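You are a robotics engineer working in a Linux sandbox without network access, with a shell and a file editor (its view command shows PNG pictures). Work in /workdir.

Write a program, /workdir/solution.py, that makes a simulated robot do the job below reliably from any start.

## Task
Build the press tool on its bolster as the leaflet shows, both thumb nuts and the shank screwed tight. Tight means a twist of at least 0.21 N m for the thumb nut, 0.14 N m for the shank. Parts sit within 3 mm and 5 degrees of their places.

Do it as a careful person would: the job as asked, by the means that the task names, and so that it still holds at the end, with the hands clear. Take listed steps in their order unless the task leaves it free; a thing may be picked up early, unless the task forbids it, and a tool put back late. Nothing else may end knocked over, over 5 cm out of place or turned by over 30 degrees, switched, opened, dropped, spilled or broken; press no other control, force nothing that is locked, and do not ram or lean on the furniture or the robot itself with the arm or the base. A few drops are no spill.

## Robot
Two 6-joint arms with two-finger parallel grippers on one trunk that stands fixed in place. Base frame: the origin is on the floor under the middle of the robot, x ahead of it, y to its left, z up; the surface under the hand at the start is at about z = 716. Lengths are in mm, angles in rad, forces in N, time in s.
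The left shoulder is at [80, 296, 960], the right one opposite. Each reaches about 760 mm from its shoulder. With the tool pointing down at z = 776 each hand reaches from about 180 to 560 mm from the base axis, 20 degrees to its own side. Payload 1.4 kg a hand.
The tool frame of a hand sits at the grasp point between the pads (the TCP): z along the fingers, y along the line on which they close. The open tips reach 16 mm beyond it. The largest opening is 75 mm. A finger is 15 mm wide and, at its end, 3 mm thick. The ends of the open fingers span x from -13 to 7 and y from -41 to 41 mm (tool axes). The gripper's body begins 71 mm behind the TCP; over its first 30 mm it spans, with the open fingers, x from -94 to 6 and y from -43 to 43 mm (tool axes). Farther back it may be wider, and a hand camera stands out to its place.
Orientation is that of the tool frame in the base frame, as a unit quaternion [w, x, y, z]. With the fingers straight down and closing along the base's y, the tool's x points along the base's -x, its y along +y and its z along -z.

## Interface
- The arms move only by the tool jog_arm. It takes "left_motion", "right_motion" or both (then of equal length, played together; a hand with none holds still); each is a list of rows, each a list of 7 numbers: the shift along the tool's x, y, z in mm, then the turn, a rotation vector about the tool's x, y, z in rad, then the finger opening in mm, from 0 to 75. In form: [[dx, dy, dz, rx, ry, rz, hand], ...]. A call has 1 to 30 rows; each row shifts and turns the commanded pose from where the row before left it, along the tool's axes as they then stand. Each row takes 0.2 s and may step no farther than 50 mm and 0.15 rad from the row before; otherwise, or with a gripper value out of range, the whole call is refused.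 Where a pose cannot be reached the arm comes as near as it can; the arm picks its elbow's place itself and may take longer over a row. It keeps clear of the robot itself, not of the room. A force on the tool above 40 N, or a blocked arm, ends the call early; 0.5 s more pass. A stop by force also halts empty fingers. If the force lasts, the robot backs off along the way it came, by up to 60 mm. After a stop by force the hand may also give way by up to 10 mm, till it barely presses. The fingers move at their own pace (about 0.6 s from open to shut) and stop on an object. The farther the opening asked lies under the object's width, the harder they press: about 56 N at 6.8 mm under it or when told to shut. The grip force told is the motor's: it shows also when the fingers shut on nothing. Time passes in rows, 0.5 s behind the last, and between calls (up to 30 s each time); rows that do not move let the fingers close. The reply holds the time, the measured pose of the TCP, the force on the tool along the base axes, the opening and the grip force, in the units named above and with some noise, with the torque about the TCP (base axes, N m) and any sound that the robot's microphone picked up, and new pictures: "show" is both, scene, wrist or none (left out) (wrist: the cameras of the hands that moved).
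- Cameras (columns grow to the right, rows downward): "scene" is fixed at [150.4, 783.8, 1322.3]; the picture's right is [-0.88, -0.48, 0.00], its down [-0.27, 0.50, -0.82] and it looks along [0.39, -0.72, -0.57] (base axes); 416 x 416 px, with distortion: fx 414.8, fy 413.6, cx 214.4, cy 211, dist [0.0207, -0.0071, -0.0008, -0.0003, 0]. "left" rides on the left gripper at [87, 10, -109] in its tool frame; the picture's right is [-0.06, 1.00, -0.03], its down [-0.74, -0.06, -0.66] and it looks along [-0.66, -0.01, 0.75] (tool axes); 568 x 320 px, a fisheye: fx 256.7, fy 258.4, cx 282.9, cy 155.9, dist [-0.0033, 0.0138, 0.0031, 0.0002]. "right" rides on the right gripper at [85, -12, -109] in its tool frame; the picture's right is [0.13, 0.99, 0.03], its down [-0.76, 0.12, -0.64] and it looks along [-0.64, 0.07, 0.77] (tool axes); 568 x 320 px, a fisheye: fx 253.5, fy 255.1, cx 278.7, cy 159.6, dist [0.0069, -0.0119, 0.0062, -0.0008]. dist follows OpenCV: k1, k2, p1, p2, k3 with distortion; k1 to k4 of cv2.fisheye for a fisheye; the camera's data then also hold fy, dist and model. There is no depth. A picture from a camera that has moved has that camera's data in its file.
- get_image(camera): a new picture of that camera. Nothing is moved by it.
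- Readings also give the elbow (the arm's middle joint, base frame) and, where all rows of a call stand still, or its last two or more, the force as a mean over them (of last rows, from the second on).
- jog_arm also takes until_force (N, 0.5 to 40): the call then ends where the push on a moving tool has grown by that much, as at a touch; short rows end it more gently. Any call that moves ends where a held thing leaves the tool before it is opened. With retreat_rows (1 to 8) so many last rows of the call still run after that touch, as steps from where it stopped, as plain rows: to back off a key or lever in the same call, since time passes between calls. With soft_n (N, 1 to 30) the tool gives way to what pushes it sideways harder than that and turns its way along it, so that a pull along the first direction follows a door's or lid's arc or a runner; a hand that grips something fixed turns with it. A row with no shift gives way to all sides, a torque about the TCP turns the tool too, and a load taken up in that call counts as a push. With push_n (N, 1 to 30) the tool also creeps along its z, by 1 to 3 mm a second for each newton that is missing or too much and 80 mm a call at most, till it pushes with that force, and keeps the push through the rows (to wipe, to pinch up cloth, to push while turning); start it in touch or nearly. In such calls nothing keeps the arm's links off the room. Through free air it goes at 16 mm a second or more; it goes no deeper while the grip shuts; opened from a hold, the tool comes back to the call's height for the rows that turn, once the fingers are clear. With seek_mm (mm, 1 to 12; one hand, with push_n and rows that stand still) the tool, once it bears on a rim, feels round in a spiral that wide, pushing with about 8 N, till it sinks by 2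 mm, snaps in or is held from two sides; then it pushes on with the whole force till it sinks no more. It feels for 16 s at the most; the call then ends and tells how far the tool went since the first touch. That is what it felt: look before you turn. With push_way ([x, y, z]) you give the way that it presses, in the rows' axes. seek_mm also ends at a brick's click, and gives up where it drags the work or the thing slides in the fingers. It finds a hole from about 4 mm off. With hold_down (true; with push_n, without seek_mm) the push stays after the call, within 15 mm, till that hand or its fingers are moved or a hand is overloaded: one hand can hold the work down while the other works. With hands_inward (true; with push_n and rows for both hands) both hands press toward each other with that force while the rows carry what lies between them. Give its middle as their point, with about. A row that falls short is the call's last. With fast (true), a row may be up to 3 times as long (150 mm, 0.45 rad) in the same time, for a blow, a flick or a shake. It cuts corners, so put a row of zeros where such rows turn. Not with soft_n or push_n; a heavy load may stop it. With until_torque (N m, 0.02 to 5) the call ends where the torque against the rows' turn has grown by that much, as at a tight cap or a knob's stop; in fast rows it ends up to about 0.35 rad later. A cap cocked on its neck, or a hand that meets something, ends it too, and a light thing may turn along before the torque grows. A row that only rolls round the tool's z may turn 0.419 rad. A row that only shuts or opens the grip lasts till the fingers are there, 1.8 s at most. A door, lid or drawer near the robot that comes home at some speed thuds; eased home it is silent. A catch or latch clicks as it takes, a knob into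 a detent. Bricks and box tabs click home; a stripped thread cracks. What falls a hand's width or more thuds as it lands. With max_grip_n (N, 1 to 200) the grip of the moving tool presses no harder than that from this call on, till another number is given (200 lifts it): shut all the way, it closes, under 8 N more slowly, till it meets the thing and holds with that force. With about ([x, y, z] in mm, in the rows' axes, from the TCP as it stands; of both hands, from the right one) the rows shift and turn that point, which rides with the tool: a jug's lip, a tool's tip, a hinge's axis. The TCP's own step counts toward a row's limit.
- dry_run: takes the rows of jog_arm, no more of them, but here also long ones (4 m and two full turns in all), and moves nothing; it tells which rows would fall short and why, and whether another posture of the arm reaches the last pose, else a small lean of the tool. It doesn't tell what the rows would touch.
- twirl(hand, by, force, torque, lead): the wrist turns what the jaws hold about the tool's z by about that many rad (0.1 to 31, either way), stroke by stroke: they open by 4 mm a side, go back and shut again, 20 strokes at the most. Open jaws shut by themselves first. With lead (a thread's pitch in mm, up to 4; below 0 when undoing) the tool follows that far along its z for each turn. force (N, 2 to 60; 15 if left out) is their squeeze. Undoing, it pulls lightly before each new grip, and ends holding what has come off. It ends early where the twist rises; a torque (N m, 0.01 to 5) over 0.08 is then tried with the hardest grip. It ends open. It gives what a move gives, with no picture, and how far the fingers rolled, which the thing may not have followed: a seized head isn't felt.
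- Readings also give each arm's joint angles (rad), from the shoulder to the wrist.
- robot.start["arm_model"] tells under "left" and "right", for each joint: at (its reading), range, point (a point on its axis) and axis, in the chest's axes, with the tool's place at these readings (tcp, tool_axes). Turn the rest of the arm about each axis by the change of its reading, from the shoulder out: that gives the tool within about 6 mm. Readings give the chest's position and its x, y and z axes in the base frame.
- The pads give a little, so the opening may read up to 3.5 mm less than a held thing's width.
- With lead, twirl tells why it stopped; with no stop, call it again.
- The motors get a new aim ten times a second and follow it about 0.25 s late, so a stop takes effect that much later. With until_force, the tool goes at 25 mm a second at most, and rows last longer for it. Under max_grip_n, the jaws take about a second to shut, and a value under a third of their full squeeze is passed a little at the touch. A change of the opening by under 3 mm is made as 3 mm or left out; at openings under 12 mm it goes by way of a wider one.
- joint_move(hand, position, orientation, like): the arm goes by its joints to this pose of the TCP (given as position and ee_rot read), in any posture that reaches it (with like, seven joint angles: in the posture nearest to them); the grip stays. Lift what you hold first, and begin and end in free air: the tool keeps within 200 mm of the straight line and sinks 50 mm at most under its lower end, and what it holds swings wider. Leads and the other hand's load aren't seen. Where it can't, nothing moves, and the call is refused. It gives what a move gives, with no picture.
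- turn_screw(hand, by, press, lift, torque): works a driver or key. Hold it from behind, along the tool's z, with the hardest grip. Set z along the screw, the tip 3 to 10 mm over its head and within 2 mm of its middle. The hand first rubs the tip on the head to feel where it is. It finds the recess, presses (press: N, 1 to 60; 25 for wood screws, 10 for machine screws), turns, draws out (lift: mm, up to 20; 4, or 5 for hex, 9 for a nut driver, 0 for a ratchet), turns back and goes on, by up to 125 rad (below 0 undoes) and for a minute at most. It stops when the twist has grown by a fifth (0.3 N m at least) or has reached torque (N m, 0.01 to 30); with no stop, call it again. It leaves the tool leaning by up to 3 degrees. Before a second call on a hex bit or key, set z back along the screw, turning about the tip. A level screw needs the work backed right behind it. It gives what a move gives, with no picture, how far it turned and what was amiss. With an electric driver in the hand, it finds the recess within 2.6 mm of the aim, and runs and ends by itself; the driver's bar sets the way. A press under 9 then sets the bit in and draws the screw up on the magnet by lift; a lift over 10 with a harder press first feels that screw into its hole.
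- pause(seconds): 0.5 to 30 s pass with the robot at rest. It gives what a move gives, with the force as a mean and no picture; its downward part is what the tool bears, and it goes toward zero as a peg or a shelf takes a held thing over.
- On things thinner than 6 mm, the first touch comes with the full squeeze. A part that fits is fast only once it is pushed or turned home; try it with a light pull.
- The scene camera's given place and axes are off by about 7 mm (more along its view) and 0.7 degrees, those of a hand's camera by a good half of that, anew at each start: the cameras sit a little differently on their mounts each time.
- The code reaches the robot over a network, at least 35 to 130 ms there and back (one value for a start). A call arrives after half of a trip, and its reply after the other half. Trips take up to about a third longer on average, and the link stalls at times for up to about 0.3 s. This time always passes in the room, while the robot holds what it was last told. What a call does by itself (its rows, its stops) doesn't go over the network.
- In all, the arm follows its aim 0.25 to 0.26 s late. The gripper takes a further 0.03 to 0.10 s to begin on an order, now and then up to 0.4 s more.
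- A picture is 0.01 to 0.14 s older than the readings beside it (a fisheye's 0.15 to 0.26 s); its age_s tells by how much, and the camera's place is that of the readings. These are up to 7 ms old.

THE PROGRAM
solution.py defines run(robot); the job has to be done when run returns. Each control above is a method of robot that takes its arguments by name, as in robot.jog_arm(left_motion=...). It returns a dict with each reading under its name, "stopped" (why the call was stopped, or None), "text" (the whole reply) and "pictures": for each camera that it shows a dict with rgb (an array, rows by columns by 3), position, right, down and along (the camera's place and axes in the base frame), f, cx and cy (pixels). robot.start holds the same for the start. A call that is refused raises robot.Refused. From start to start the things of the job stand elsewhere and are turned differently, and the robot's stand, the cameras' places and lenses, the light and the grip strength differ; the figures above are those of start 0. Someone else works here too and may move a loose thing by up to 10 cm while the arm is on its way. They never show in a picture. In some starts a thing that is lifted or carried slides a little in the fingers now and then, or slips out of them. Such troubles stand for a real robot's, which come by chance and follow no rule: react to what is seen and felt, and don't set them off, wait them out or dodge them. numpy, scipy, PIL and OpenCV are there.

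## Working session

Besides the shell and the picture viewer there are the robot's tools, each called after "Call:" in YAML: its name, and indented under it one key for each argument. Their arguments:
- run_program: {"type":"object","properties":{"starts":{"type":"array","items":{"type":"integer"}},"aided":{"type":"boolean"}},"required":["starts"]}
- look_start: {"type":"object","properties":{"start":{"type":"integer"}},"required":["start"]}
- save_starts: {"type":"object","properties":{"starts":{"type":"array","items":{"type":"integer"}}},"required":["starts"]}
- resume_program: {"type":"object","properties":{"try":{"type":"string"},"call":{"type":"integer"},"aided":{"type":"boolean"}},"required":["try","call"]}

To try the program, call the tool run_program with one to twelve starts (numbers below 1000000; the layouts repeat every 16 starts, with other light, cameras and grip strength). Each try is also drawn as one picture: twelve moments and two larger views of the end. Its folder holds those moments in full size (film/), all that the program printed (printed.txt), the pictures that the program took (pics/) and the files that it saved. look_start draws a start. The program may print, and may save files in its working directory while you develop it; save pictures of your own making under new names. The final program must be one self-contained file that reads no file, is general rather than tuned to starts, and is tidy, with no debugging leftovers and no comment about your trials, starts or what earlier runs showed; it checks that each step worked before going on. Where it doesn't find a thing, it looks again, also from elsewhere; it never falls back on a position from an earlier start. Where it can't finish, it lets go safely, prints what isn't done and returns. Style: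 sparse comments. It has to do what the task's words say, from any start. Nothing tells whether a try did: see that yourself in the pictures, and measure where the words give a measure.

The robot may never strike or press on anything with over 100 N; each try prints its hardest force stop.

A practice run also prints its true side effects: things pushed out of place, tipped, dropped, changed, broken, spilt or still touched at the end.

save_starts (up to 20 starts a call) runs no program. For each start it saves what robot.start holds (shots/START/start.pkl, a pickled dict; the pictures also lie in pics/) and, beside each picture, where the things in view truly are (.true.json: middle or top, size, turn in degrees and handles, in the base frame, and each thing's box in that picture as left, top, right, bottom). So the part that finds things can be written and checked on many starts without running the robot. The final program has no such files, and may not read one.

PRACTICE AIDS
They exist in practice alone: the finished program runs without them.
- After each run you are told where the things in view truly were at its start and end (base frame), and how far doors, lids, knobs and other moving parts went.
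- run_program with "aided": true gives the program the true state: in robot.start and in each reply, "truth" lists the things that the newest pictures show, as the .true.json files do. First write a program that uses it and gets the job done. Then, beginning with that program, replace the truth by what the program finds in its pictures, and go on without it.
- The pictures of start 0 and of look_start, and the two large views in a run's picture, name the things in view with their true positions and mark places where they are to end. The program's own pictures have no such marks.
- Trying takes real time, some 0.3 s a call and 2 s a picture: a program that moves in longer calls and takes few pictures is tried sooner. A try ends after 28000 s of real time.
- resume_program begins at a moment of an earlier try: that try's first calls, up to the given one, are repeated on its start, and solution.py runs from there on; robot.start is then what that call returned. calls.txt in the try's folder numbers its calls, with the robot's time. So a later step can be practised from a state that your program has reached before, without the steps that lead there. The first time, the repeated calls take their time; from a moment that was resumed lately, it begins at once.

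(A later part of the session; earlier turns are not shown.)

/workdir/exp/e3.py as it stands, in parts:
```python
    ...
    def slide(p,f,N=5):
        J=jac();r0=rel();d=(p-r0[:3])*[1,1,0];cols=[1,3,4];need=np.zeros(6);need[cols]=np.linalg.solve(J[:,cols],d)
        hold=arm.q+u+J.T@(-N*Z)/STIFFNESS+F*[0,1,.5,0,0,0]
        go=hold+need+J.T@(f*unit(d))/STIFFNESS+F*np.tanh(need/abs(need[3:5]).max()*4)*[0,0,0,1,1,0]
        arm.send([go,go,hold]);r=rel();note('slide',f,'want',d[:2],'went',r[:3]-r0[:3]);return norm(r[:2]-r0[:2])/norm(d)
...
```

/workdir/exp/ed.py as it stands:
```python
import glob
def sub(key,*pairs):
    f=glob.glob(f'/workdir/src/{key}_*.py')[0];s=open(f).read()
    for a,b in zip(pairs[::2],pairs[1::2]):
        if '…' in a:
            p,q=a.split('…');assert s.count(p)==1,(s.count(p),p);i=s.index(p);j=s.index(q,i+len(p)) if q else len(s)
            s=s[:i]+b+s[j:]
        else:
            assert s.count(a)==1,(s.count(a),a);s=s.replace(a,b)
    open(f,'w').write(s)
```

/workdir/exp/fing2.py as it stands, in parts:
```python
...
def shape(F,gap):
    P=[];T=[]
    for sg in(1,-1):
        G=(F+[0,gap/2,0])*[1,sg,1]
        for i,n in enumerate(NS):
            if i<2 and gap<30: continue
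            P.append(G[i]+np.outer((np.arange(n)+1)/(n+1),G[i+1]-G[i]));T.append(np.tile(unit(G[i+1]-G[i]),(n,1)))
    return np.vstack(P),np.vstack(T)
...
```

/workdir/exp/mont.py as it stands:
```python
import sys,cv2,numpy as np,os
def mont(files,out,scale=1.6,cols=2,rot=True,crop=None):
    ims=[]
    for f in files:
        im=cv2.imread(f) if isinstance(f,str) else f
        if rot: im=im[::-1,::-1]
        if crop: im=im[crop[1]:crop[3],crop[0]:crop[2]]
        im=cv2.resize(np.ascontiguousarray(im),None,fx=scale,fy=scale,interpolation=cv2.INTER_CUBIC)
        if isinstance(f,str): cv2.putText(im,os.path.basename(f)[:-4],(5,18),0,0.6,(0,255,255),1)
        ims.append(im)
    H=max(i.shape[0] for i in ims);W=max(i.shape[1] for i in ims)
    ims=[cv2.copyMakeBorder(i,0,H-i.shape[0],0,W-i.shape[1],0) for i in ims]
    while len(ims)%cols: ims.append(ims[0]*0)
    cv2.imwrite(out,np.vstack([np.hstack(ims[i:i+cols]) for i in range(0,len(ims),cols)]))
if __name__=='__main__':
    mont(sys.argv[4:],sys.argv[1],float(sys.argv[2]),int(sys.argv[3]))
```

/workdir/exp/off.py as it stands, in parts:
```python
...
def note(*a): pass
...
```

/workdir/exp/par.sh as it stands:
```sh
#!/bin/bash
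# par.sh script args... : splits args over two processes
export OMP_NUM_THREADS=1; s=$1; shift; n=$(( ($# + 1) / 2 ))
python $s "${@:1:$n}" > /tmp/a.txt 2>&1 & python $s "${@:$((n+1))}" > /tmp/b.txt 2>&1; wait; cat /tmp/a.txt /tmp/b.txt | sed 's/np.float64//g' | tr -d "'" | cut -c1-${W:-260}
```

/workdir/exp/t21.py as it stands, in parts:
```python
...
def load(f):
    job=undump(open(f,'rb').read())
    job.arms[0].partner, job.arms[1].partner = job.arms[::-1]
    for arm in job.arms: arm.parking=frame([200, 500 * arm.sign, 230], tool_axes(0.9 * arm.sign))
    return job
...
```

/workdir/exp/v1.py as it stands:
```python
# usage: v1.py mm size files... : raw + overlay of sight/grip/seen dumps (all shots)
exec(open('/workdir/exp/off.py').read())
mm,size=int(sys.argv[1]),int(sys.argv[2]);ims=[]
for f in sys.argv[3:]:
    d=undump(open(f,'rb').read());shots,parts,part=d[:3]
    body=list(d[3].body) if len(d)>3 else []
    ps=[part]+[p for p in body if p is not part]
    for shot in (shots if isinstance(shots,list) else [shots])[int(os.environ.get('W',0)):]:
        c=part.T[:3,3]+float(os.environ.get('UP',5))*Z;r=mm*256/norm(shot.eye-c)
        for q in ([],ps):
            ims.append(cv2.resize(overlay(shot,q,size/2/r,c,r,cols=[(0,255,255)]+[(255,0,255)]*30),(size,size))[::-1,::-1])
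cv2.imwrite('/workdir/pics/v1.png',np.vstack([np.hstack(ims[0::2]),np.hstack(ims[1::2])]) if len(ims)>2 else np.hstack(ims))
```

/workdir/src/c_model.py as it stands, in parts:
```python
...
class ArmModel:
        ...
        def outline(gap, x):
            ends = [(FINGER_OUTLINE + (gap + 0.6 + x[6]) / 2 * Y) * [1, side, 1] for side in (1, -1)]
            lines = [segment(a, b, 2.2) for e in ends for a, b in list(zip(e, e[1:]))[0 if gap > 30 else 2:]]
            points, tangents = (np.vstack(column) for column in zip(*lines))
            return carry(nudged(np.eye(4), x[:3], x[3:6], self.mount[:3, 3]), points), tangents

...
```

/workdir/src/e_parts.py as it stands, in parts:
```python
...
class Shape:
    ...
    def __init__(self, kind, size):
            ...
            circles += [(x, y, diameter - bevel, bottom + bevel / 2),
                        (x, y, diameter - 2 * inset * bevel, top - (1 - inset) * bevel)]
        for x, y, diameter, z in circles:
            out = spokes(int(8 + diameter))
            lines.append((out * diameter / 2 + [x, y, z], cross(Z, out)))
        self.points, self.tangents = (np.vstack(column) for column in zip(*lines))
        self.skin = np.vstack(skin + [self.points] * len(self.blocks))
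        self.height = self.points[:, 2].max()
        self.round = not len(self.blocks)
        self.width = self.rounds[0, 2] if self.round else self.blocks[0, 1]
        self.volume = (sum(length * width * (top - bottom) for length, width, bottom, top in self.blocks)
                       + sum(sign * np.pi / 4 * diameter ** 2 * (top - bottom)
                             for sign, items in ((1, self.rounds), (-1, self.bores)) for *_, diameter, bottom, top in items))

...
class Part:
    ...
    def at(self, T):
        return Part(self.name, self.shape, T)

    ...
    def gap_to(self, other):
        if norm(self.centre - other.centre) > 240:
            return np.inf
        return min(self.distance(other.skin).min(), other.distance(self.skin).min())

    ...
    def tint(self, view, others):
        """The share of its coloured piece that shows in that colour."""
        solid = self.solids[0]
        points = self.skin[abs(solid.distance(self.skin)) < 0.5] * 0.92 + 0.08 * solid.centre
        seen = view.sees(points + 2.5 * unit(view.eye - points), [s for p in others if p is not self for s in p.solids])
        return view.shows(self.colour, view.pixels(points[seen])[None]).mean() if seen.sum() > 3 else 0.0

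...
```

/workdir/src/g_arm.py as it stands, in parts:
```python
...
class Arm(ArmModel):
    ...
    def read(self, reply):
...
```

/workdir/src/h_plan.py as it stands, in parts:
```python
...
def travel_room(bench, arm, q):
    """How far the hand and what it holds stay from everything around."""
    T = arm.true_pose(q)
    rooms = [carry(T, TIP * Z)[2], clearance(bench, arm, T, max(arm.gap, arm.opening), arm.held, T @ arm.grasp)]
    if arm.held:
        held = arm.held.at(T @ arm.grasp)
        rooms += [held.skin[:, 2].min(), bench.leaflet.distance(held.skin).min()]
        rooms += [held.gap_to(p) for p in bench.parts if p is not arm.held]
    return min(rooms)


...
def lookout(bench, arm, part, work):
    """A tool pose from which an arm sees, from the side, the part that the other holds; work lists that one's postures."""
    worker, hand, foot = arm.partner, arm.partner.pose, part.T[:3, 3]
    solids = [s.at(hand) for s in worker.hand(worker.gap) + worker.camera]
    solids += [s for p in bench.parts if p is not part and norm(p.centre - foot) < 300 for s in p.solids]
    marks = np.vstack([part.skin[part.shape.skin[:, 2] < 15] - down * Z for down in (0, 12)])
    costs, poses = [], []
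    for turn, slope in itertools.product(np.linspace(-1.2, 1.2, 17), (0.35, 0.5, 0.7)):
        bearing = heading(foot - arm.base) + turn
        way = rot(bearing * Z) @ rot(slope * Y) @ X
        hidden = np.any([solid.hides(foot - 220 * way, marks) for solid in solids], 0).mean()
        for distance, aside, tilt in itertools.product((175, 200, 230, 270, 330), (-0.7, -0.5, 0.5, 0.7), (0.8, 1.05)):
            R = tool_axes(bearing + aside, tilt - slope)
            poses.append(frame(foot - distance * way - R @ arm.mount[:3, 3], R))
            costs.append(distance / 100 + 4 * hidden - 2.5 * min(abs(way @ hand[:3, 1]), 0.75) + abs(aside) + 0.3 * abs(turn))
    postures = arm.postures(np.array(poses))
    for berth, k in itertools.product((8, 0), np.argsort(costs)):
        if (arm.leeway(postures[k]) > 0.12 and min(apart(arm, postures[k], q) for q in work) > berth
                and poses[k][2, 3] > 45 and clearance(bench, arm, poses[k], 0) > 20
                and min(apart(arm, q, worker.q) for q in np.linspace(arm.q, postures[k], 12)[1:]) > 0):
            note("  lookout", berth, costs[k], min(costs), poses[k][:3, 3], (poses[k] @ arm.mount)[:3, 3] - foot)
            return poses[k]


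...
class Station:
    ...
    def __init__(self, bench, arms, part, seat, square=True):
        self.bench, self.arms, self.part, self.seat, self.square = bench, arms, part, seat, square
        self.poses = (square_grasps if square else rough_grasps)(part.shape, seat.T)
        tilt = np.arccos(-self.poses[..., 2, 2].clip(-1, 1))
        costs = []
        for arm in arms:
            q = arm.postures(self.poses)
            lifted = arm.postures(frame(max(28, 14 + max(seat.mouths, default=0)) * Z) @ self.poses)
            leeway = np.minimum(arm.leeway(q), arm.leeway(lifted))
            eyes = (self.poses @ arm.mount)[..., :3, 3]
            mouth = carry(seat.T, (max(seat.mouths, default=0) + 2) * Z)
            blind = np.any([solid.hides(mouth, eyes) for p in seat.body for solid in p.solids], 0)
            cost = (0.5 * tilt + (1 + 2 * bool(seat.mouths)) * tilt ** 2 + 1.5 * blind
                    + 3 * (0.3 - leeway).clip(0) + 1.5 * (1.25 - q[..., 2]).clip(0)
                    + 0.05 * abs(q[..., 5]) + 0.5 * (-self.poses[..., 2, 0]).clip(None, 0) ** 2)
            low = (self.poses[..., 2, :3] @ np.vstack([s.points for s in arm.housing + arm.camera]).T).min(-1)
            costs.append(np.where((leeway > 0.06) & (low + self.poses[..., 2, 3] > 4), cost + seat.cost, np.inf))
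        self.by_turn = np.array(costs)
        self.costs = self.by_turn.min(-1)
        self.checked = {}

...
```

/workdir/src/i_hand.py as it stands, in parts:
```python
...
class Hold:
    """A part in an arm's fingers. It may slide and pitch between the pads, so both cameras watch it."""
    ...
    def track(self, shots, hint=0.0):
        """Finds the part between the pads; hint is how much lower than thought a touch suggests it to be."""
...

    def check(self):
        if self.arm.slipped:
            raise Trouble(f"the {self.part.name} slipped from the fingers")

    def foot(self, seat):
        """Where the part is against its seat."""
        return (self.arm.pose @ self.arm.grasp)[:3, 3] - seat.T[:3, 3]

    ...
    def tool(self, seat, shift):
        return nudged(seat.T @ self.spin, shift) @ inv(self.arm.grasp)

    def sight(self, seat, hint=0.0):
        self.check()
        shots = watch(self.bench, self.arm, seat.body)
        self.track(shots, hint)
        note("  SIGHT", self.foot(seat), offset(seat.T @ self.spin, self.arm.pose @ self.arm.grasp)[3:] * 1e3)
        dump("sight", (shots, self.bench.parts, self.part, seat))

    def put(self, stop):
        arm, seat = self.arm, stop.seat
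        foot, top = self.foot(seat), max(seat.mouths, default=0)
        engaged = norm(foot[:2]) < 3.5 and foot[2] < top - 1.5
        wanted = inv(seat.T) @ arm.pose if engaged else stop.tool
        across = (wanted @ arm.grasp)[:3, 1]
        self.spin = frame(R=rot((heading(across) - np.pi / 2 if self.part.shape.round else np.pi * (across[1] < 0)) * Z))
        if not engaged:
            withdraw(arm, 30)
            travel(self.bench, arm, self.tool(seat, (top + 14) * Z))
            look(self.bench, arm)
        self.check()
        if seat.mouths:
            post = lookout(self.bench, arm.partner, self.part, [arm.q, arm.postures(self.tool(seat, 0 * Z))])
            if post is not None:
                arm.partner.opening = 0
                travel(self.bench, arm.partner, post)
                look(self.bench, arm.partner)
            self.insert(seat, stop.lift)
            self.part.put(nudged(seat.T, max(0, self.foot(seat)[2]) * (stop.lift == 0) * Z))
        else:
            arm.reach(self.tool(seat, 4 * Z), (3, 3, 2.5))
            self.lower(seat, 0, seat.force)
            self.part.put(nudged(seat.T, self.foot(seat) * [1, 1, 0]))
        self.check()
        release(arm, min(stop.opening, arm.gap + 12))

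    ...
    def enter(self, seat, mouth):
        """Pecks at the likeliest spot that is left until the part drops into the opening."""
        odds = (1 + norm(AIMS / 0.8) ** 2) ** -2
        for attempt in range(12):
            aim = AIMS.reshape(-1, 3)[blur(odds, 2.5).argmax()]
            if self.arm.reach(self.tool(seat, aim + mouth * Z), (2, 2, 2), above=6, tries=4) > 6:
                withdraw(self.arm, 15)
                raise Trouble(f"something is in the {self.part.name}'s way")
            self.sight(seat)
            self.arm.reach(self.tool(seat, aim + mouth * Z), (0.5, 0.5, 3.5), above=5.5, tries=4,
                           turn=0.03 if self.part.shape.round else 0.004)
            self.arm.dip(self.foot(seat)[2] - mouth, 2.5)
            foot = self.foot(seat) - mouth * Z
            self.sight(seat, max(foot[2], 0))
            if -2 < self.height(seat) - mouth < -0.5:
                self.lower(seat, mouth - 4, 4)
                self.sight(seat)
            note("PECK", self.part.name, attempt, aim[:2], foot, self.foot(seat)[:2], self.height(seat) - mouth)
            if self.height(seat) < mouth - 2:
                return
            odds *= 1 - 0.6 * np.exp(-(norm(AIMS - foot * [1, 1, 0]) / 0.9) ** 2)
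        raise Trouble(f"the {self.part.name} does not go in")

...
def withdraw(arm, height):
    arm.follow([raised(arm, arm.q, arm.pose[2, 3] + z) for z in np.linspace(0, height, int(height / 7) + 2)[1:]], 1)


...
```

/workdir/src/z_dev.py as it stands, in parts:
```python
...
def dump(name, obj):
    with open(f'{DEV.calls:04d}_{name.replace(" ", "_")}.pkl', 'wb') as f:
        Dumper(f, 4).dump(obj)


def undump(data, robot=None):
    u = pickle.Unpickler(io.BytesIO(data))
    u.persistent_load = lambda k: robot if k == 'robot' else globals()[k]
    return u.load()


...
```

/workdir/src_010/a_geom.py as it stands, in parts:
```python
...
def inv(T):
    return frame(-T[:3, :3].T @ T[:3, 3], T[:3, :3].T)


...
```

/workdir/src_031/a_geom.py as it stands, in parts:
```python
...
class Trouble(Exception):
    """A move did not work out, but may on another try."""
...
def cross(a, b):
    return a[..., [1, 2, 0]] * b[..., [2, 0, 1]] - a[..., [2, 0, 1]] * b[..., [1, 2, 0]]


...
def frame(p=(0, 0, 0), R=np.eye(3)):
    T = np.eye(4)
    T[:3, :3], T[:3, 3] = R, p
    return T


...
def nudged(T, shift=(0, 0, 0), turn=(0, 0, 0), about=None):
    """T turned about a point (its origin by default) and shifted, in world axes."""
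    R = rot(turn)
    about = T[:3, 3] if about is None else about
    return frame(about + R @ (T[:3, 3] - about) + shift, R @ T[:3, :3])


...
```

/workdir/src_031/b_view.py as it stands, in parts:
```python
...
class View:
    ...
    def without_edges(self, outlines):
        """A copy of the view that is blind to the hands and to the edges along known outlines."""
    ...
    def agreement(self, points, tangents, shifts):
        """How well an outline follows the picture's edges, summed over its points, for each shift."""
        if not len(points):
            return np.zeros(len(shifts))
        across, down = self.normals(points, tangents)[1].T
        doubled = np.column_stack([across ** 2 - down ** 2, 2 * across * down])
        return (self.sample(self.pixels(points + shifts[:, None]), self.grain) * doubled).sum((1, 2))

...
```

```bash
cd /workdir; for d in runs/032_*; do ./lg ${d#runs/} | awk -v d=${d#*start} '/GRIP/{name=substr($4,1,5); n=0} /\] track/{n++; s=$0; gsub(/[][]/,"",s); split(s,a," "); if (n==2 && (a[4]^2+a[5]^2>=9 || a[6]^2>3600 || a[13]<0.52)) printf "%s %s %s %s %s %s %s | ", d,a[1],name,a[4],a[5],a[6],a[13]} /slipped/{printf "%s SLIPPED %s | ", d,$1}'; echo; done; cd exp; UP=5 OMP_NUM_THREADS=1 python v1.py 40 300 ../runs/032_start198/0477_sight.pkl ../runs/032_start198/0503_sight.pkl ../runs/032_start198/0529_sight.pkl; cd ..; ./lg 032_start198 | awk -F'[][ ]' '$2>=519 && $2<=590' | cut -c1-150 | grep "PECK\|reach\|lower" | head -30
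```

```text
196 532 sprin 2 -1 0 0.51 | 

198 477 pilla -1 1 0 0.46 | 




206 405 pilla -3 1 0 0.80 | 

[519 770] PECK pillar 2 [0 0.2] [0.2 -0.8 1.6] [0.7 0.1] -0.93
[519 770] reach 0 [-1.1 0.2 6.9] [-0.4 -0.4 0.1] 3.55
[521 774] reach 1 [-1.4 -0.8 7] [-0.3 -0.4 0] 3.64
[523 776] reach 2 [0.6 0 3.7] [-0.7 -0.4 0.3] 2.08
[525 778] reach 3 [0.3 -1.2 2.8] [-0.1 -0.6 -0.1] 1.66
[527 781] reach 4 [2.8 -0.9 -10.9] [0.3 0.6 -0.1] 5.70
[529 781] reach 0 [2.6 -0.1 -11.3] [-0.1 0.8 0.1] 6.16
[530 784] reach 1 [2.5 -0.2 -11.3] [-0.1 0.8 0.1] 6.03
[531 786] reach 2 [4.5 1.7 -11.4] [0.4 0.4 0.1] 10.14
[532 788] reach 3 [4.3 1.2 -11.2] [0.3 0.4 0.1] 9.56
[533 790] reach 4 [4.4 1.5 -11.2] [0.3 0.4 0.1] 9.89
[536 792] PECK pillar 3 [0 0.2] [3 -3.8 17] [2.6 -3.8] 13.64
[536 792] reach 0 [3.3 2.1 -7.6] [0.2 0.1 0.1] 4.30
[537 795] reach 1 [-2.9 0.6 10.6] [-0.3 -1.2 0] 5.61
[539 798] reach 2 [-1.8 -0.1 7.5] [-0.3 -1 0] 4.00
[541 800] reach 3 [0.7 1.4 -7.1] [0.6 -0.1 -0.1] 3.68
[542 802] reach 4 [-1.6 -1.6 -7.2] [0.4 0.2 -0.4] 3.85
[544 802] reach 0 [-1.8 -2.2 -7.5] [0 0.3 -0.2] 6.12
[545 805] reach 1 [-0.8 2 -7.4] [0.9 0.2 0.4] 4.93
[546 807] reach 2 [-0.7 2.3 -7.4] [1 0.1 0.2] 5.33
[547 809] reach 3 [1.5 3.9 -7.4] [1.4 0 1.4] 8.83
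[549 812] reach 4 [0.3 1.9 -7.2] [0.9 0.2 1.4] 4.63
[552 814] PECK pillar 4 [0 0.2] [5.2 -3.9 13.2] [5.1 -4.1] 13.15
[552 814] reach 0 [0.6 2.5 -7.2] [0.9 0.1 2.8] 4.84
[553 817] reach 1 [0.1 2.5 -6.9] [1 -0.2 0.4] 3.83
[554 819] reach 2 [0 1.9 -7] [1.1 0.3 0.1] 3.78
[556 822] reach 3 [-3.1 0.9 11.3] [-0.7 -1 0.1] 6.01
[558 824] reach 4 [-3.2 0.8 11.5] [-0.7 -1 0.1] 6.11
[560 824] reach 0 [-3.1 1.2 10.9] [-0.8 -0.8 0.1] 7.39
[562 828] reach 1 [1.6 -2.9 -7.3] [-1 0.7 0.1] 6.95
```

View /workdir/pics/v1.png

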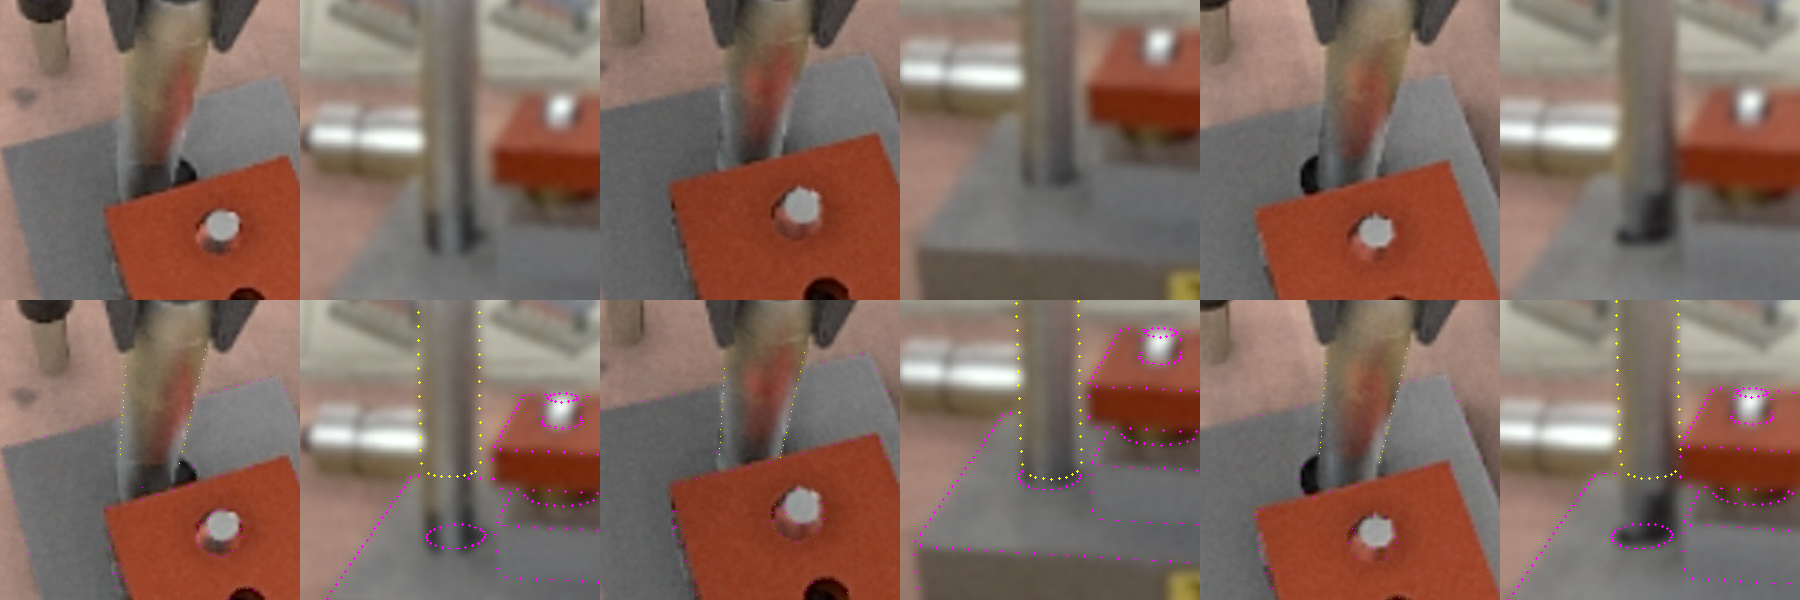

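```bash
cd /workdir; grep -h "Trying\|Stopped" runs/03[0-2]_*/printed.txt | sed 's/[0-9.]\+/N/g' | cut -c1-110 | sort | uniq -c | sort -rn | head -20; grep -h '!!' runs/0[23]*/log.txt | sed 's/[-0-9.]\+/N/g' | cut -c1-130 | grep -v "out of reach\|again" | sort | uniq -c | sort -rn | head; ls runs/032_start198 | grep "^04[67]"; cat exp/v1.py; grep -l "track" exp/t*.py
```

```text
     37 Trying again: the right arm was stopped: out of reachN
     32 Trying again: the left arm was stopped: out of reachN
     16 Trying again: the bolster is not where it wasN
      2 Trying again: the spacer is not where it wasN
      1 Trying again: the thumb nut is not where it wasN
      1 Trying again: the thin punch is not where it wasN
      1 Trying again: the spring jamsN
      1 Trying again: the shank is not where it wasN
      1 Trying again: the right arm was stopped: stopped in row N (right hand): the held thing left the tool; the comm
      1 Trying again: the left arm was stopped: stopped in row N (left hand): the held thing left the tool; the comman
      1 Trying again: the head plate is not where it wasN
      1 Trying again: the die plate is not where it wasN
      1 Trying again: the bush is not where it wasN
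      1 Stopped: too many tries came to nothingN Not done: fit spring, fit bush, fit punch plate, fit thin punch, fit 
      1 Stopped: too many tries came to nothingN Not done: fit spacer, fit stripper plate, fit pillar, fit spring, fit
      1 Stopped: too many tries came to nothingN Not done: fit shank, tighten shankN
      1 Stopped: too many tries came to nothingN Not done: fit head plate, fit thumb nut, tighten thumb nut, fit shank
      1 Stopped: too many tries came to nothingN Not done: fit bush, fit punch plate, fit thin punch, fit thick punch,
    122 [N N] !! jog_arm None ['stops so far: N']
     41 [N N] !! joint_move None ['stops so far: N']
     38 [N N] !! coarse N [N N N]
     20 [N N] !! refused it found no way there; nothing moved
     11 [N N] !! coarse N [N N  N]
      9 [N N] !! coarse N [N  N  N]
      9 [N N] !! coarse N [ N N  N]
      2 [N N] !! jog_arm stopped in row N (left hand): the held thing left the tool; the commanded pose is now the measured one ['stopped 
      2 [N N] !! jog_arm None ['heard: thud']
      1 [N N] !! joint_move stopped (left hand): the arm was blocked (forearm on the other arm); the commanded pose is now the measured on
0468_grip.pkl
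0477_sight.pkl
# usage: v1.py mm size files... : raw + overlay of sight/grip/seen dumps (all shots)
exec(open('/workdir/exp/off.py').read())
mm,size=int(sys.argv[1]),int(sys.argv[2]);ims=[]
for f in sys.argv[3:]:
    d=undump(open(f,'rb').read());shots,parts,part=d[:3]
    body=list(d[3].body) if len(d)>3 else []
    ps=[part]+[p for p in body if p is not part]
    for shot in (shots if isinstance(shots,list) else [shots])[int(os.environ.get('W',0)):]:
        c=part.T[:3,3]+float(os.environ.get('UP',5))*Z;r=mm*256/norm(shot.eye-c)
        for q in ([],ps):
            ims.append(cv2.resize(overlay(shot,q,size/2/r,c,r,cols=[(0,255,255)]+[(255,0,255)]*30),(size,size))[::-1,::-1])
cv2.imwrite('/workdir/pics/v1.png',np.vstack([np.hstack(ims[0::2]),np.hstack(ims[1::2])]) if len(ims)>2 else np.hstack(ims))
exp/t23.py
exp/t41.py
```

```bash
cd /workdir; grep -l "left the tool" runs/*/log.txt | while read f; do d=$(basename $(dirname $f)); echo == $d; ./lg $d | grep -v "look\|align\|trim\|reach" | grep -B4 -A7 "!! jog_arm.*left the tool" | cut -c1-150; done | head -70; grep -h "forearm on" runs/*/log.txt | cut -c1-100; grep -l "forearm on" runs/*/log.txt; grep -c "refused" runs/032*/log.txt | tr '\n' ' '; cat exp/t41.py
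```

```text
== 028_start9
[1178 1857] STROKE 3.22 [0.4 -4.9 7.5 3.4 3.4 -73] 0.15 26.90 13.30
[1182 1862] base [0.1 0 -0.1 -0.7 -0.2 0.3] 0.98
[1182 1862] SEEN thumb nut 3.22 1.00 33.55 9.96 0.53 [-0.3 0.3 1.1] 0.63
[1185 1870] STROKE 1.06 [-3.1 -5.2 4.9 0.1 2 -6.9] 0.15 26.30 10.00
[1189 1879] !! jog_arm stopped in row 11 (left hand): the held thing left the tool; the commanded pose is now the measured one ['stopped in row 11 (le
[1189 1879] Traceback (most recent call last):
 File "solution.py", line 1953, in run
 (globals().get('experiment') or final_run)(robot)
 ~~~~~~~~~~~~~~~~~~~~~~~~~~~~~~~~~~~~~~~~~~^^^^^^^
 File "solution.py", line 1975, in experiment
 job.build()
 ~~~~~~~~~^^
== 032_start196
[656 912] GRIP bush -0.72 [-0.2 -0.3 -0.5]
[657 912] track [0 0] 43 [-0.3 0.1 0 0.4 0.7 0] 0.56
[657 912] way 5.10 [(array([617., 240., 0]), np.int64(0), 48, np.float64(0.0)), (array([534., -100., 63]), np.int64(0), 48, np.float64(3.1))]
[658 914] route 20.00 27.00
[659 917] !! jog_arm stopped in row 5 (left hand): the held thing left the tool; the commanded pose is now the measured one ['stopped in row 5 (left h
[659 917] TROUBLE the left arm was stopped: stopped in row 5 (left hand): the held thing left the tool; the commanded pose is now the measured one 
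[664 922] route 0.00 27.00
[667 926] route 0.00 27.00
[670 931] route 0.00 27.00
[673 934] route 0.00 27.00
[675 938] route 0.00 27.00
[678 944] route 0.00 27.00
--
[1315 1936] STROKE 2.06 [0 -1.2 -19.7 37.2 11.5 68] 0.18 26.00 15.20
[1319 1944] STROKE 1.61 [-0.3 -8.8 4.9 11.7 0.9 36.1] 0.21 25.70 15.20
[1323 1953] STROKE 1.16 [-2.1 -6.7 5 10 5 16.2] 0.12 26.00 12.20
[1327 1961] STROKE 0.72 [-0.4 -6.1 9.7 11 8.7 40.8] 0.16 25.70 10.60
[1331 1971] !! jog_arm stopped in row 10 (right hand): the held thing left the tool; the commanded pose is now the measured one ['stopped in row 10 (r
[1331 1971] TROUBLE the right arm was stopped: stopped in row 10 (right hand): the held thing left the tool; the commanded pose is now the measured on
[1333 1973] SWEEP 10 right 0.31
[1333 1973] route 0.00 27.00
[1336 1978] !! coarse 0.56 [0 0 0]
[1336 1978] !! again [2.7 4 4.6 3.2 -3.3 0.6]
[1338 1980] base [1.1 0.6 0 0 0.2 -13.2] 1.00
[1338 1980] SEEN thumb nut 2.06 0.50 29.87 8.68 0.57 [-0.7 -0.5 0.3] 0.80
[577 850] !! joint_move stopped (left hand): the arm was blocked (forearm on the other arm); the com
runs/032_start207/log.txt
runs/032_start192/log.txt:1 runs/032_start193/log.txt:0 runs/032_start195/log.txt:0 runs/032_start196/log.txt:1 runs/032_start197/log.txt:0 runs/032_start198/log.txt:1 runs/032_start199/log.txt:0 runs/032_start200/log.txt:0 runs/032_start202/log.txt:5 runs/032_start205/log.txt:0 runs/032_start206/log.txt:2 runs/032_start207/log.txt:10 from off import *
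import off
off.note=print
for n in (1355,1363,1372):
  for hint in (0,5.9):
    shots,parts,part,seat=undump(open(f'../runs/031_start9/{n}_sight.pkl','rb').read())
    part.shape=Shape(KINDS['shank'],0.9698);part.put(part.T)
    Hold(types.SimpleNamespace(parts=parts),shots[0].arm).track(shots,hint)
```

```bash
cd /workdir/exp && cat > t56.py <<'EOF'
# slide detection on first sights
from off import *
import off
out=[]
for s in sys.argv[1:]:
    fs=sorted(glob.glob(f'../runs/032_start{s}/*_grip.pkl')+glob.glob(f'../runs/032_start{s}/*_sight.pkl'))
    for a,f in zip(fs,fs[1:]):
        if 'grip' in a and 'sight' in f:
            shots,parts,part,seat=undump(open(f,'rb').read())
            others=[p for p in parts if p is not part];T=part.T;tool=shots[0].tool
            plains=[v.without_edges([p.outline(v,others) for p in others if p.gap_to(part)<60]) for v in shots]
            down=tool[:3,:3]@(-tool[2,:3]*[1,0,1]);side=cross(down,tool[:3,1])
            R=[]
            for d in np.arange(-26,34):
                part.put(nudged(T,d*down));r=[]
                for v in plains:
                    P,t=part.outline(v,others);r.append([len(P),*v.agreement(P,t,np.outer(np.arange(-3,4),side)),part.tint(v,others)])
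                R.append(r)
            out.append((s,f[-14:-10],part.name,np.array(R)))
pickle.dump(out,open(f'cache/slide{sys.argv[1]}.pkl','wb'));print(len(out))
EOF
time ./par.sh t56.py 196 193 195 197 192 200 198 199 205 206 202 207
cat > t57.py <<'EOF'
import pickle,numpy as np
np.set_printoptions(precision=1,suppress=True,linewidth=200)
D=pickle.load(open('cache/slide196.pkl','rb'))+pickle.load(open('cache/slide198.pkl','rb'))
ds=np.arange(-26,34)
for base in (0.1,0.2,0.3):
  print('base',base);by={}
  for s,c,n,R in D:
    m=(R[:,:,1:8].sum(1)-base*R[:,:,:1].sum(1)).max(1)
    gain=m[ds>=5].max()-m[abs(ds)<=2].max();k=ds[ds>=5][m[ds>=5].argmax()]
    syn=min(m[abs(ds)<=1].max()-m[abs(ds+u)<=2].max() for u in (8,14,20))
    if gain>-3: print('  ',s,c,n,round(gain,1),k,R.shape[1])
    if (s,c) not in (('196','0532'),('198','0477')): by.setdefault(n,[]).append((gain,syn))
  print(' | '.join(f'{n[:7]} {np.max(np.array(v)[:,0]):.0f} {np.min(np.array(v)[:,1]):.0f}/{np.median(np.array(v)[:,1]):.0f}' for n,v in by.items()))
EOF
python t57.py
```

```text
104
100
base 0.1
   196 0138 dowel -0.6 8 2
   196 0532 spring 10.7 18 2
   196 1540 shank -2.7 15 2
   193 0095 dowel -2.9 7 2
   193 0241 spacer -2.0 5 2
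   193 0282 spacer -1.9 5 2
   193 0356 pillar -2.6 9 2
   195 0095 dowel -2.5 11 2
   195 0150 dowel -2.6 5 2
   195 0247 spacer -0.9 5 2
   195 0525 spring 0.4 14 2
   197 0144 dowel -1.7 6 2
   197 0359 pillar -1.7 33 2
   197 0512 spring 1.2 9 2
   200 0103 dowel 0.3 10 2
   200 0160 dowel -0.2 15 2
   200 0271 spacer -2.4 10 2
   200 0302 spacer -2.5 5 2
   200 0382 pillar -2.4 15 2
   200 0418 pillar -0.3 6 2
   200 0692 spring 0.2 24 2
   200 1354 thin punch -0.7 7 1
   200 1391 thin punch -0.3 6 1
   200 1435 thick punch -0.2 5 1
   198 0096 dowel -0.2 6 2
   198 0145 dowel -1.9 5 2
   198 0435 pillar 0.3 12 2
   198 0477 pillar 13.0 24 2
   199 0095 dowel -0.8 8 2
   199 0150 dowel -0.4 7 2
   199 0247 spacer -2.2 5 2
   199 0290 spacer -0.4 10 2
   199 0420 pillar -2.7 14 2
   199 0481 spring 0.3 33 2
   199 0570 bush -1.1 5 2
   199 1324 shank 0.9 22 2
   205 0147 dowel -1.8 7 2
   205 0662 bush -2.1 5 2
   206 0096 dowel -2.4 30 2
   206 0147 dowel -1.3 8 2
   206 0288 spacer -1.9 5 2
   206 0405 pillar 0.3 14 2
   206 0443 spring -1.4 32 2
   202 0150 dowel -0.6 7 2
   202 0309 spacer -2.8 5 2
   207 0345 dowel 0.6 7 2
   207 0486 spacer -1.2 5 2
   207 0524 spacer -2.6 5 2
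dowel 1 3/6 | die pla -86 98/118 | spacer -0 1/10 | strippe -97 113/135 | pillar 0 4/9 | spring 1 2/7 | bush -1 14/23 | punch p -148 171/193 | thin pu -0 0/13 | thick p -0 3/22 | head pl -77 99/113 | thumb n -7 8/21 | shank 1 9/14
base 0.2
   196 0138 dowel -1.2 9 2
   196 0532 spring 8.8 18 2
   196 1540 shank -2.6 15 2
   193 0241 spacer -2.4 5 2
   193 0282 spacer -2.9 5 2
   195 0095 dowel -2.5 11 2
   195 0247 spacer -1.9 5 2
   195 0525 spring -1.8 14 2
   197 0144 dowel -2.1 6 2
   197 0359 pillar -0.4 33 2
   197 0512 spring 1.7 9 2
   200 0103 dowel -0.4 18 2
   200 0160 dowel -1.0 7 2
   200 0382 pillar -2.3 15 2
   200 0418 pillar -0.5 6 2
   200 0692 spring -2.8 24 2
   200 1354 thin punch -0.8 7 1
   200 1391 thin punch -0.3 6 1
   200 1435 thick punch -0.3 5 1
   198 0096 dowel -0.5 6 2
   198 0145 dowel -2.4 5 2
   198 0435 pillar -1.1 19 2
   198 0477 pillar 12.0 24 2
   199 0095 dowel -0.4 8 2
   199 0150 dowel -1.2 7 2
   199 0290 spacer -2.1 8 2
   199 0481 spring -2.6 9 2
   199 0570 bush -2.8 5 2
   199 1324 shank 0.6 22 2
   205 0147 dowel -2.6 7 2
   206 0096 dowel -2.2 30 2
   206 0147 dowel -2.0 8 2
   206 0288 spacer -2.2 5 2
   206 0405 pillar -0.8 14 2
   202 0150 dowel -0.3 7 2
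   207 0345 dowel -0.2 7 2
   207 0486 spacer -1.3 5 2
dowel -0 2/5 | die pla -86 95/117 | spacer -1 0/10 | strippe -98 112/133 | pillar -0 4/8 | spring 2 2/6 | bush -3 13/22 | punch p -150 168/191 | thin pu -0 0/12 | thick p -0 3/21 | head pl -78 98/112 | thumb n -7 6/20 | shank 1 9/14
base 0.3
   196 0138 dowel -1.6 11 2
   196 0532 spring 6.9 18 2
   196 1540 shank -2.5 15 2
   193 0241 spacer -2.8 5 2
   195 0095 dowel -2.5 11 2
   195 0247 spacer -2.9 5 2
   197 0144 dowel -2.5 6 2
   197 0359 pillar 0.9 33 2
   197 0512 spring 2.2 9 2
   197 1324 shank -2.5 21 2
   200 0103 dowel -1.0 18 2
   200 0160 dowel -1.5 6 2
   200 0382 pillar -2.2 15 2
   200 0418 pillar -0.7 6 2
   200 1354 thin punch -0.9 7 1
   200 1391 thin punch -0.3 6 1
   200 1435 thick punch -0.4 5 1
   198 0096 dowel -0.8 6 2
   198 0145 dowel -2.9 5 2
   198 0435 pillar -1.8 29 2
   198 0477 pillar 11.0 24 2
   199 0095 dowel -0.4 8 2
   199 0150 dowel -2.0 7 2
   199 1324 shank 0.3 22 2
   206 0096 dowel -2.0 30 2
   206 0147 dowel -2.7 8 2
   206 0288 spacer -2.5 5 2
   206 0405 pillar -1.9 14 2
   202 0150 dowel -0.0 7 2
   207 0345 dowel -1.0 28 2
   207 0486 spacer -1.9 5 2
dowel -0 0/4 | die pla -87 92/117 | spacer -2 -0/10 | strippe -99 111/132 | pillar 1 2/7 | spring 2 2/6 | bush -4 11/21 | punch p -152 164/189 | thin pu -0 1/11 | thick p -0 3/20 | head pl -79 97/110 | thumb n -8 4/19 | shank 0 9/14
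real	0m30.467s
user	0m58.455s
sys	0m0.960s
```

```bash
cd /workdir/exp && cat > _e.py <<'EOF'
from ed import sub
sub('e', '''        self.round = not len(self.blocks)
''', '''        self.sag = min(14, self.height / 4)  # room that is left under it, as it may slide in the fingers
        self.round = not len(self.blocks)
''')
sub('h', 'held = arm.held.at(T @ arm.grasp)', 'held = arm.held.at(nudged(T @ arm.grasp, -arm.held.shape.sag * Z))',
 'for down in (0, 12)])', 'for down in (0, 12 + part.shape.sag)])',
 'frame(max(28, 14 + max(seat.mouths, default=0)) * Z)', 'frame(max(28, 14 + part.shape.sag + max(seat.mouths, default=0)) * Z)')
sub('i', '''    def check(self):
''', '''    def slide(self, shots, hint):
        """Looks whether the part has slid a long way down, as it can while it is carried."""
        part, tool = self.part, shots[0].tool
        others = [p for p in self.bench.parts if p is not part]
        plains = [shot.without_edges([p.outline(shot, others) for p in others if p.gap_to(part) < 60]) for shot in shots]
        drops, down = np.arange(-2, 36), tool[:3, :3] @ (-tool[2, :3] * [1, 0, 1])
        shifts = np.outer(np.arange(-3, 4), cross(down, tool[:3, 1]))
        merits = 3.0 * ((drops < 4) | (abs(drops - hint) < 2))
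        for (k, drop), view in itertools.product(enumerate(drops), plains):
            points, tangents = part.at(nudged(part.T, drop * down)).outline(view, others)
            merits[k] += view.agreement(points, tangents, shifts).max() - 0.15 * len(points)
        drop = drops[merits.argmax()]
        note("  slide", hint, drop, merits[drops >= 4].max() - merits[drops < 4].max())
        self.arm.grasp = inv(tool) @ nudged(part.T, drop * (drop >= 4) * down)

    def check(self):
''',
'''        self.track(shots, hint)
''', '''        clear = self.foot(seat)[2] > max(seat.mouths) + 9
        if clear:
            self.slide(shots, hint)
        self.track(shots, 0.0 if clear else hint)
''',
'self.tool(seat, (top + 14) * Z))', 'self.tool(seat, (top + 14 + self.part.shape.sag) * Z))',
'''                withdraw(self.arm, 15)
                raise Trouble(f"something''', '''                above = self.foot(seat)[2] - mouth
                withdraw(self.arm, 15)
                self.sight(seat, above)
                raise Trouble(f"something''')
EOF
python _e.py; cat > t58.py <<'EOF'
from off import *
import off
L=[];off.note=lambda *a:L.append(a)
n=0
for s in sys.argv[1:]:
    for f in sorted(glob.glob(f'../runs/032_start{s}/*_sight.pkl')):
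        shots,parts,part,seat=undump(open(f,'rb').read())
        if (part.T-seat.T)[2,3]>max(seat.mouths)+7:
            H=Hold(types.SimpleNamespace(parts=parts),shots[0].arm);H.slide(shots,0);n+=1
            if L[-1][3]>-1.5:
                u=L[-1];H.track(shots);print(s,f[-14:-10],part.name,u[2],round(u[3],1),*L[-1][1:])
print(n)
EOF
./par.sh t58.py 196 193 195 197 192 200 198 199 205 206 202 207
```

```text
196 0532 spring 19 7.4 [0. 0.] 0 [ 0.28  0.13  0.7  -0.7   3.03  0.  ] 0.5714286
196 0538 spring 19 9.6 [-1.  0.] 0 [ 0.31  0.12  0.34 -0.78  0.51  0.  ] 0.64413035
196 0545 spring 15 3.2 [ 1. -1.] 0 [ 0.04 -0.26  0.39  1.05 -6.44 -0.  ] 0.5436288
196 0551 spring 15 3.9 [0. 0.] 22 [-0.09 -0.4   0.49  1.26 -5.28 -0.  ] 0.6349578
196 0558 spring 15 4.0 [0. 0.] 0 [ -0.39  -0.22   0.38   0.92 -11.95  -0.  ] 0.49209952
196 0564 spring 15 2.7 [0. 0.] 22 [ 0.2  -0.26  0.47  0.82  0.69 -0.  ] 0.5488428
196 0571 spring 25 4.8 [1. 0.] 0 [-0.41 -0.33  0.41  1.27 -1.28 -0.  ] 0.44444445
196 0579 spring 13 0.6 [0. 0.] 22 [ 0.21 -0.46  0.47  1.71  1.75 -0.  ] 0.6422815
196 0588 spring 9 0.7 [0. 0.] 0 [-0.43 -0.39 -0.04  1.09  3.96 -0.  ] 0.53343827
195 0247 spacer 3 -1.4 [0. 0.] 0 [ -0.01  -0.07   0.01  -0.07 -11.83  -0.  ] 0.86694294
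197 0364 pillar 0 -1.0 [0. 0.] 0 [ 0.01  0.04 -0.    1.09 -0.56  0.  ] 0.8359899
200 0437 pillar -2 -1.5 [0. 0.] 0 [ 0.03 -0.1  -0.05  0.31  0.13  0.  ] 0.29036507
200 0730 spring 1 -0.3 [0. 0.] 0 [-0.02  0.04  0.13 -0.12  1.57 -0.  ] 0.90625
156
198 0477 pillar 24 9.5 [0. 0.] 0 [ 0.05  0.07  0.1  -1.41 -0.1  -0.  ] 0.70771384
198 0529 pillar 17 7.8 [0. 0.] 0 [ 0.23  0.05  0.63 -2.72 -7.12 -0.  ] 0.88672507
198 0536 pillar 16 6.6 [0. 0.] 0 [-0.06 -0.06 -0.6  -2.91 -0.08 -0.  ] 0.8609455
198 0544 pillar 16 7.0 [0. 0.] 0 [-0.28 -0.1  -1.09 -4.23 -1.25 -0.  ] 0.79860973
198 0552 pillar 16 6.8 [0. 0.] 0 [-0.01 -0.07 -0.97 -3.8  -0.44 -0.  ] 0.82261366
199 0536 spring -1 -1.0 [0. 0.] 0 [ 0.04 -0.01  0.15 -0.02  8.18 -0.  ] 0.8235294
125
```

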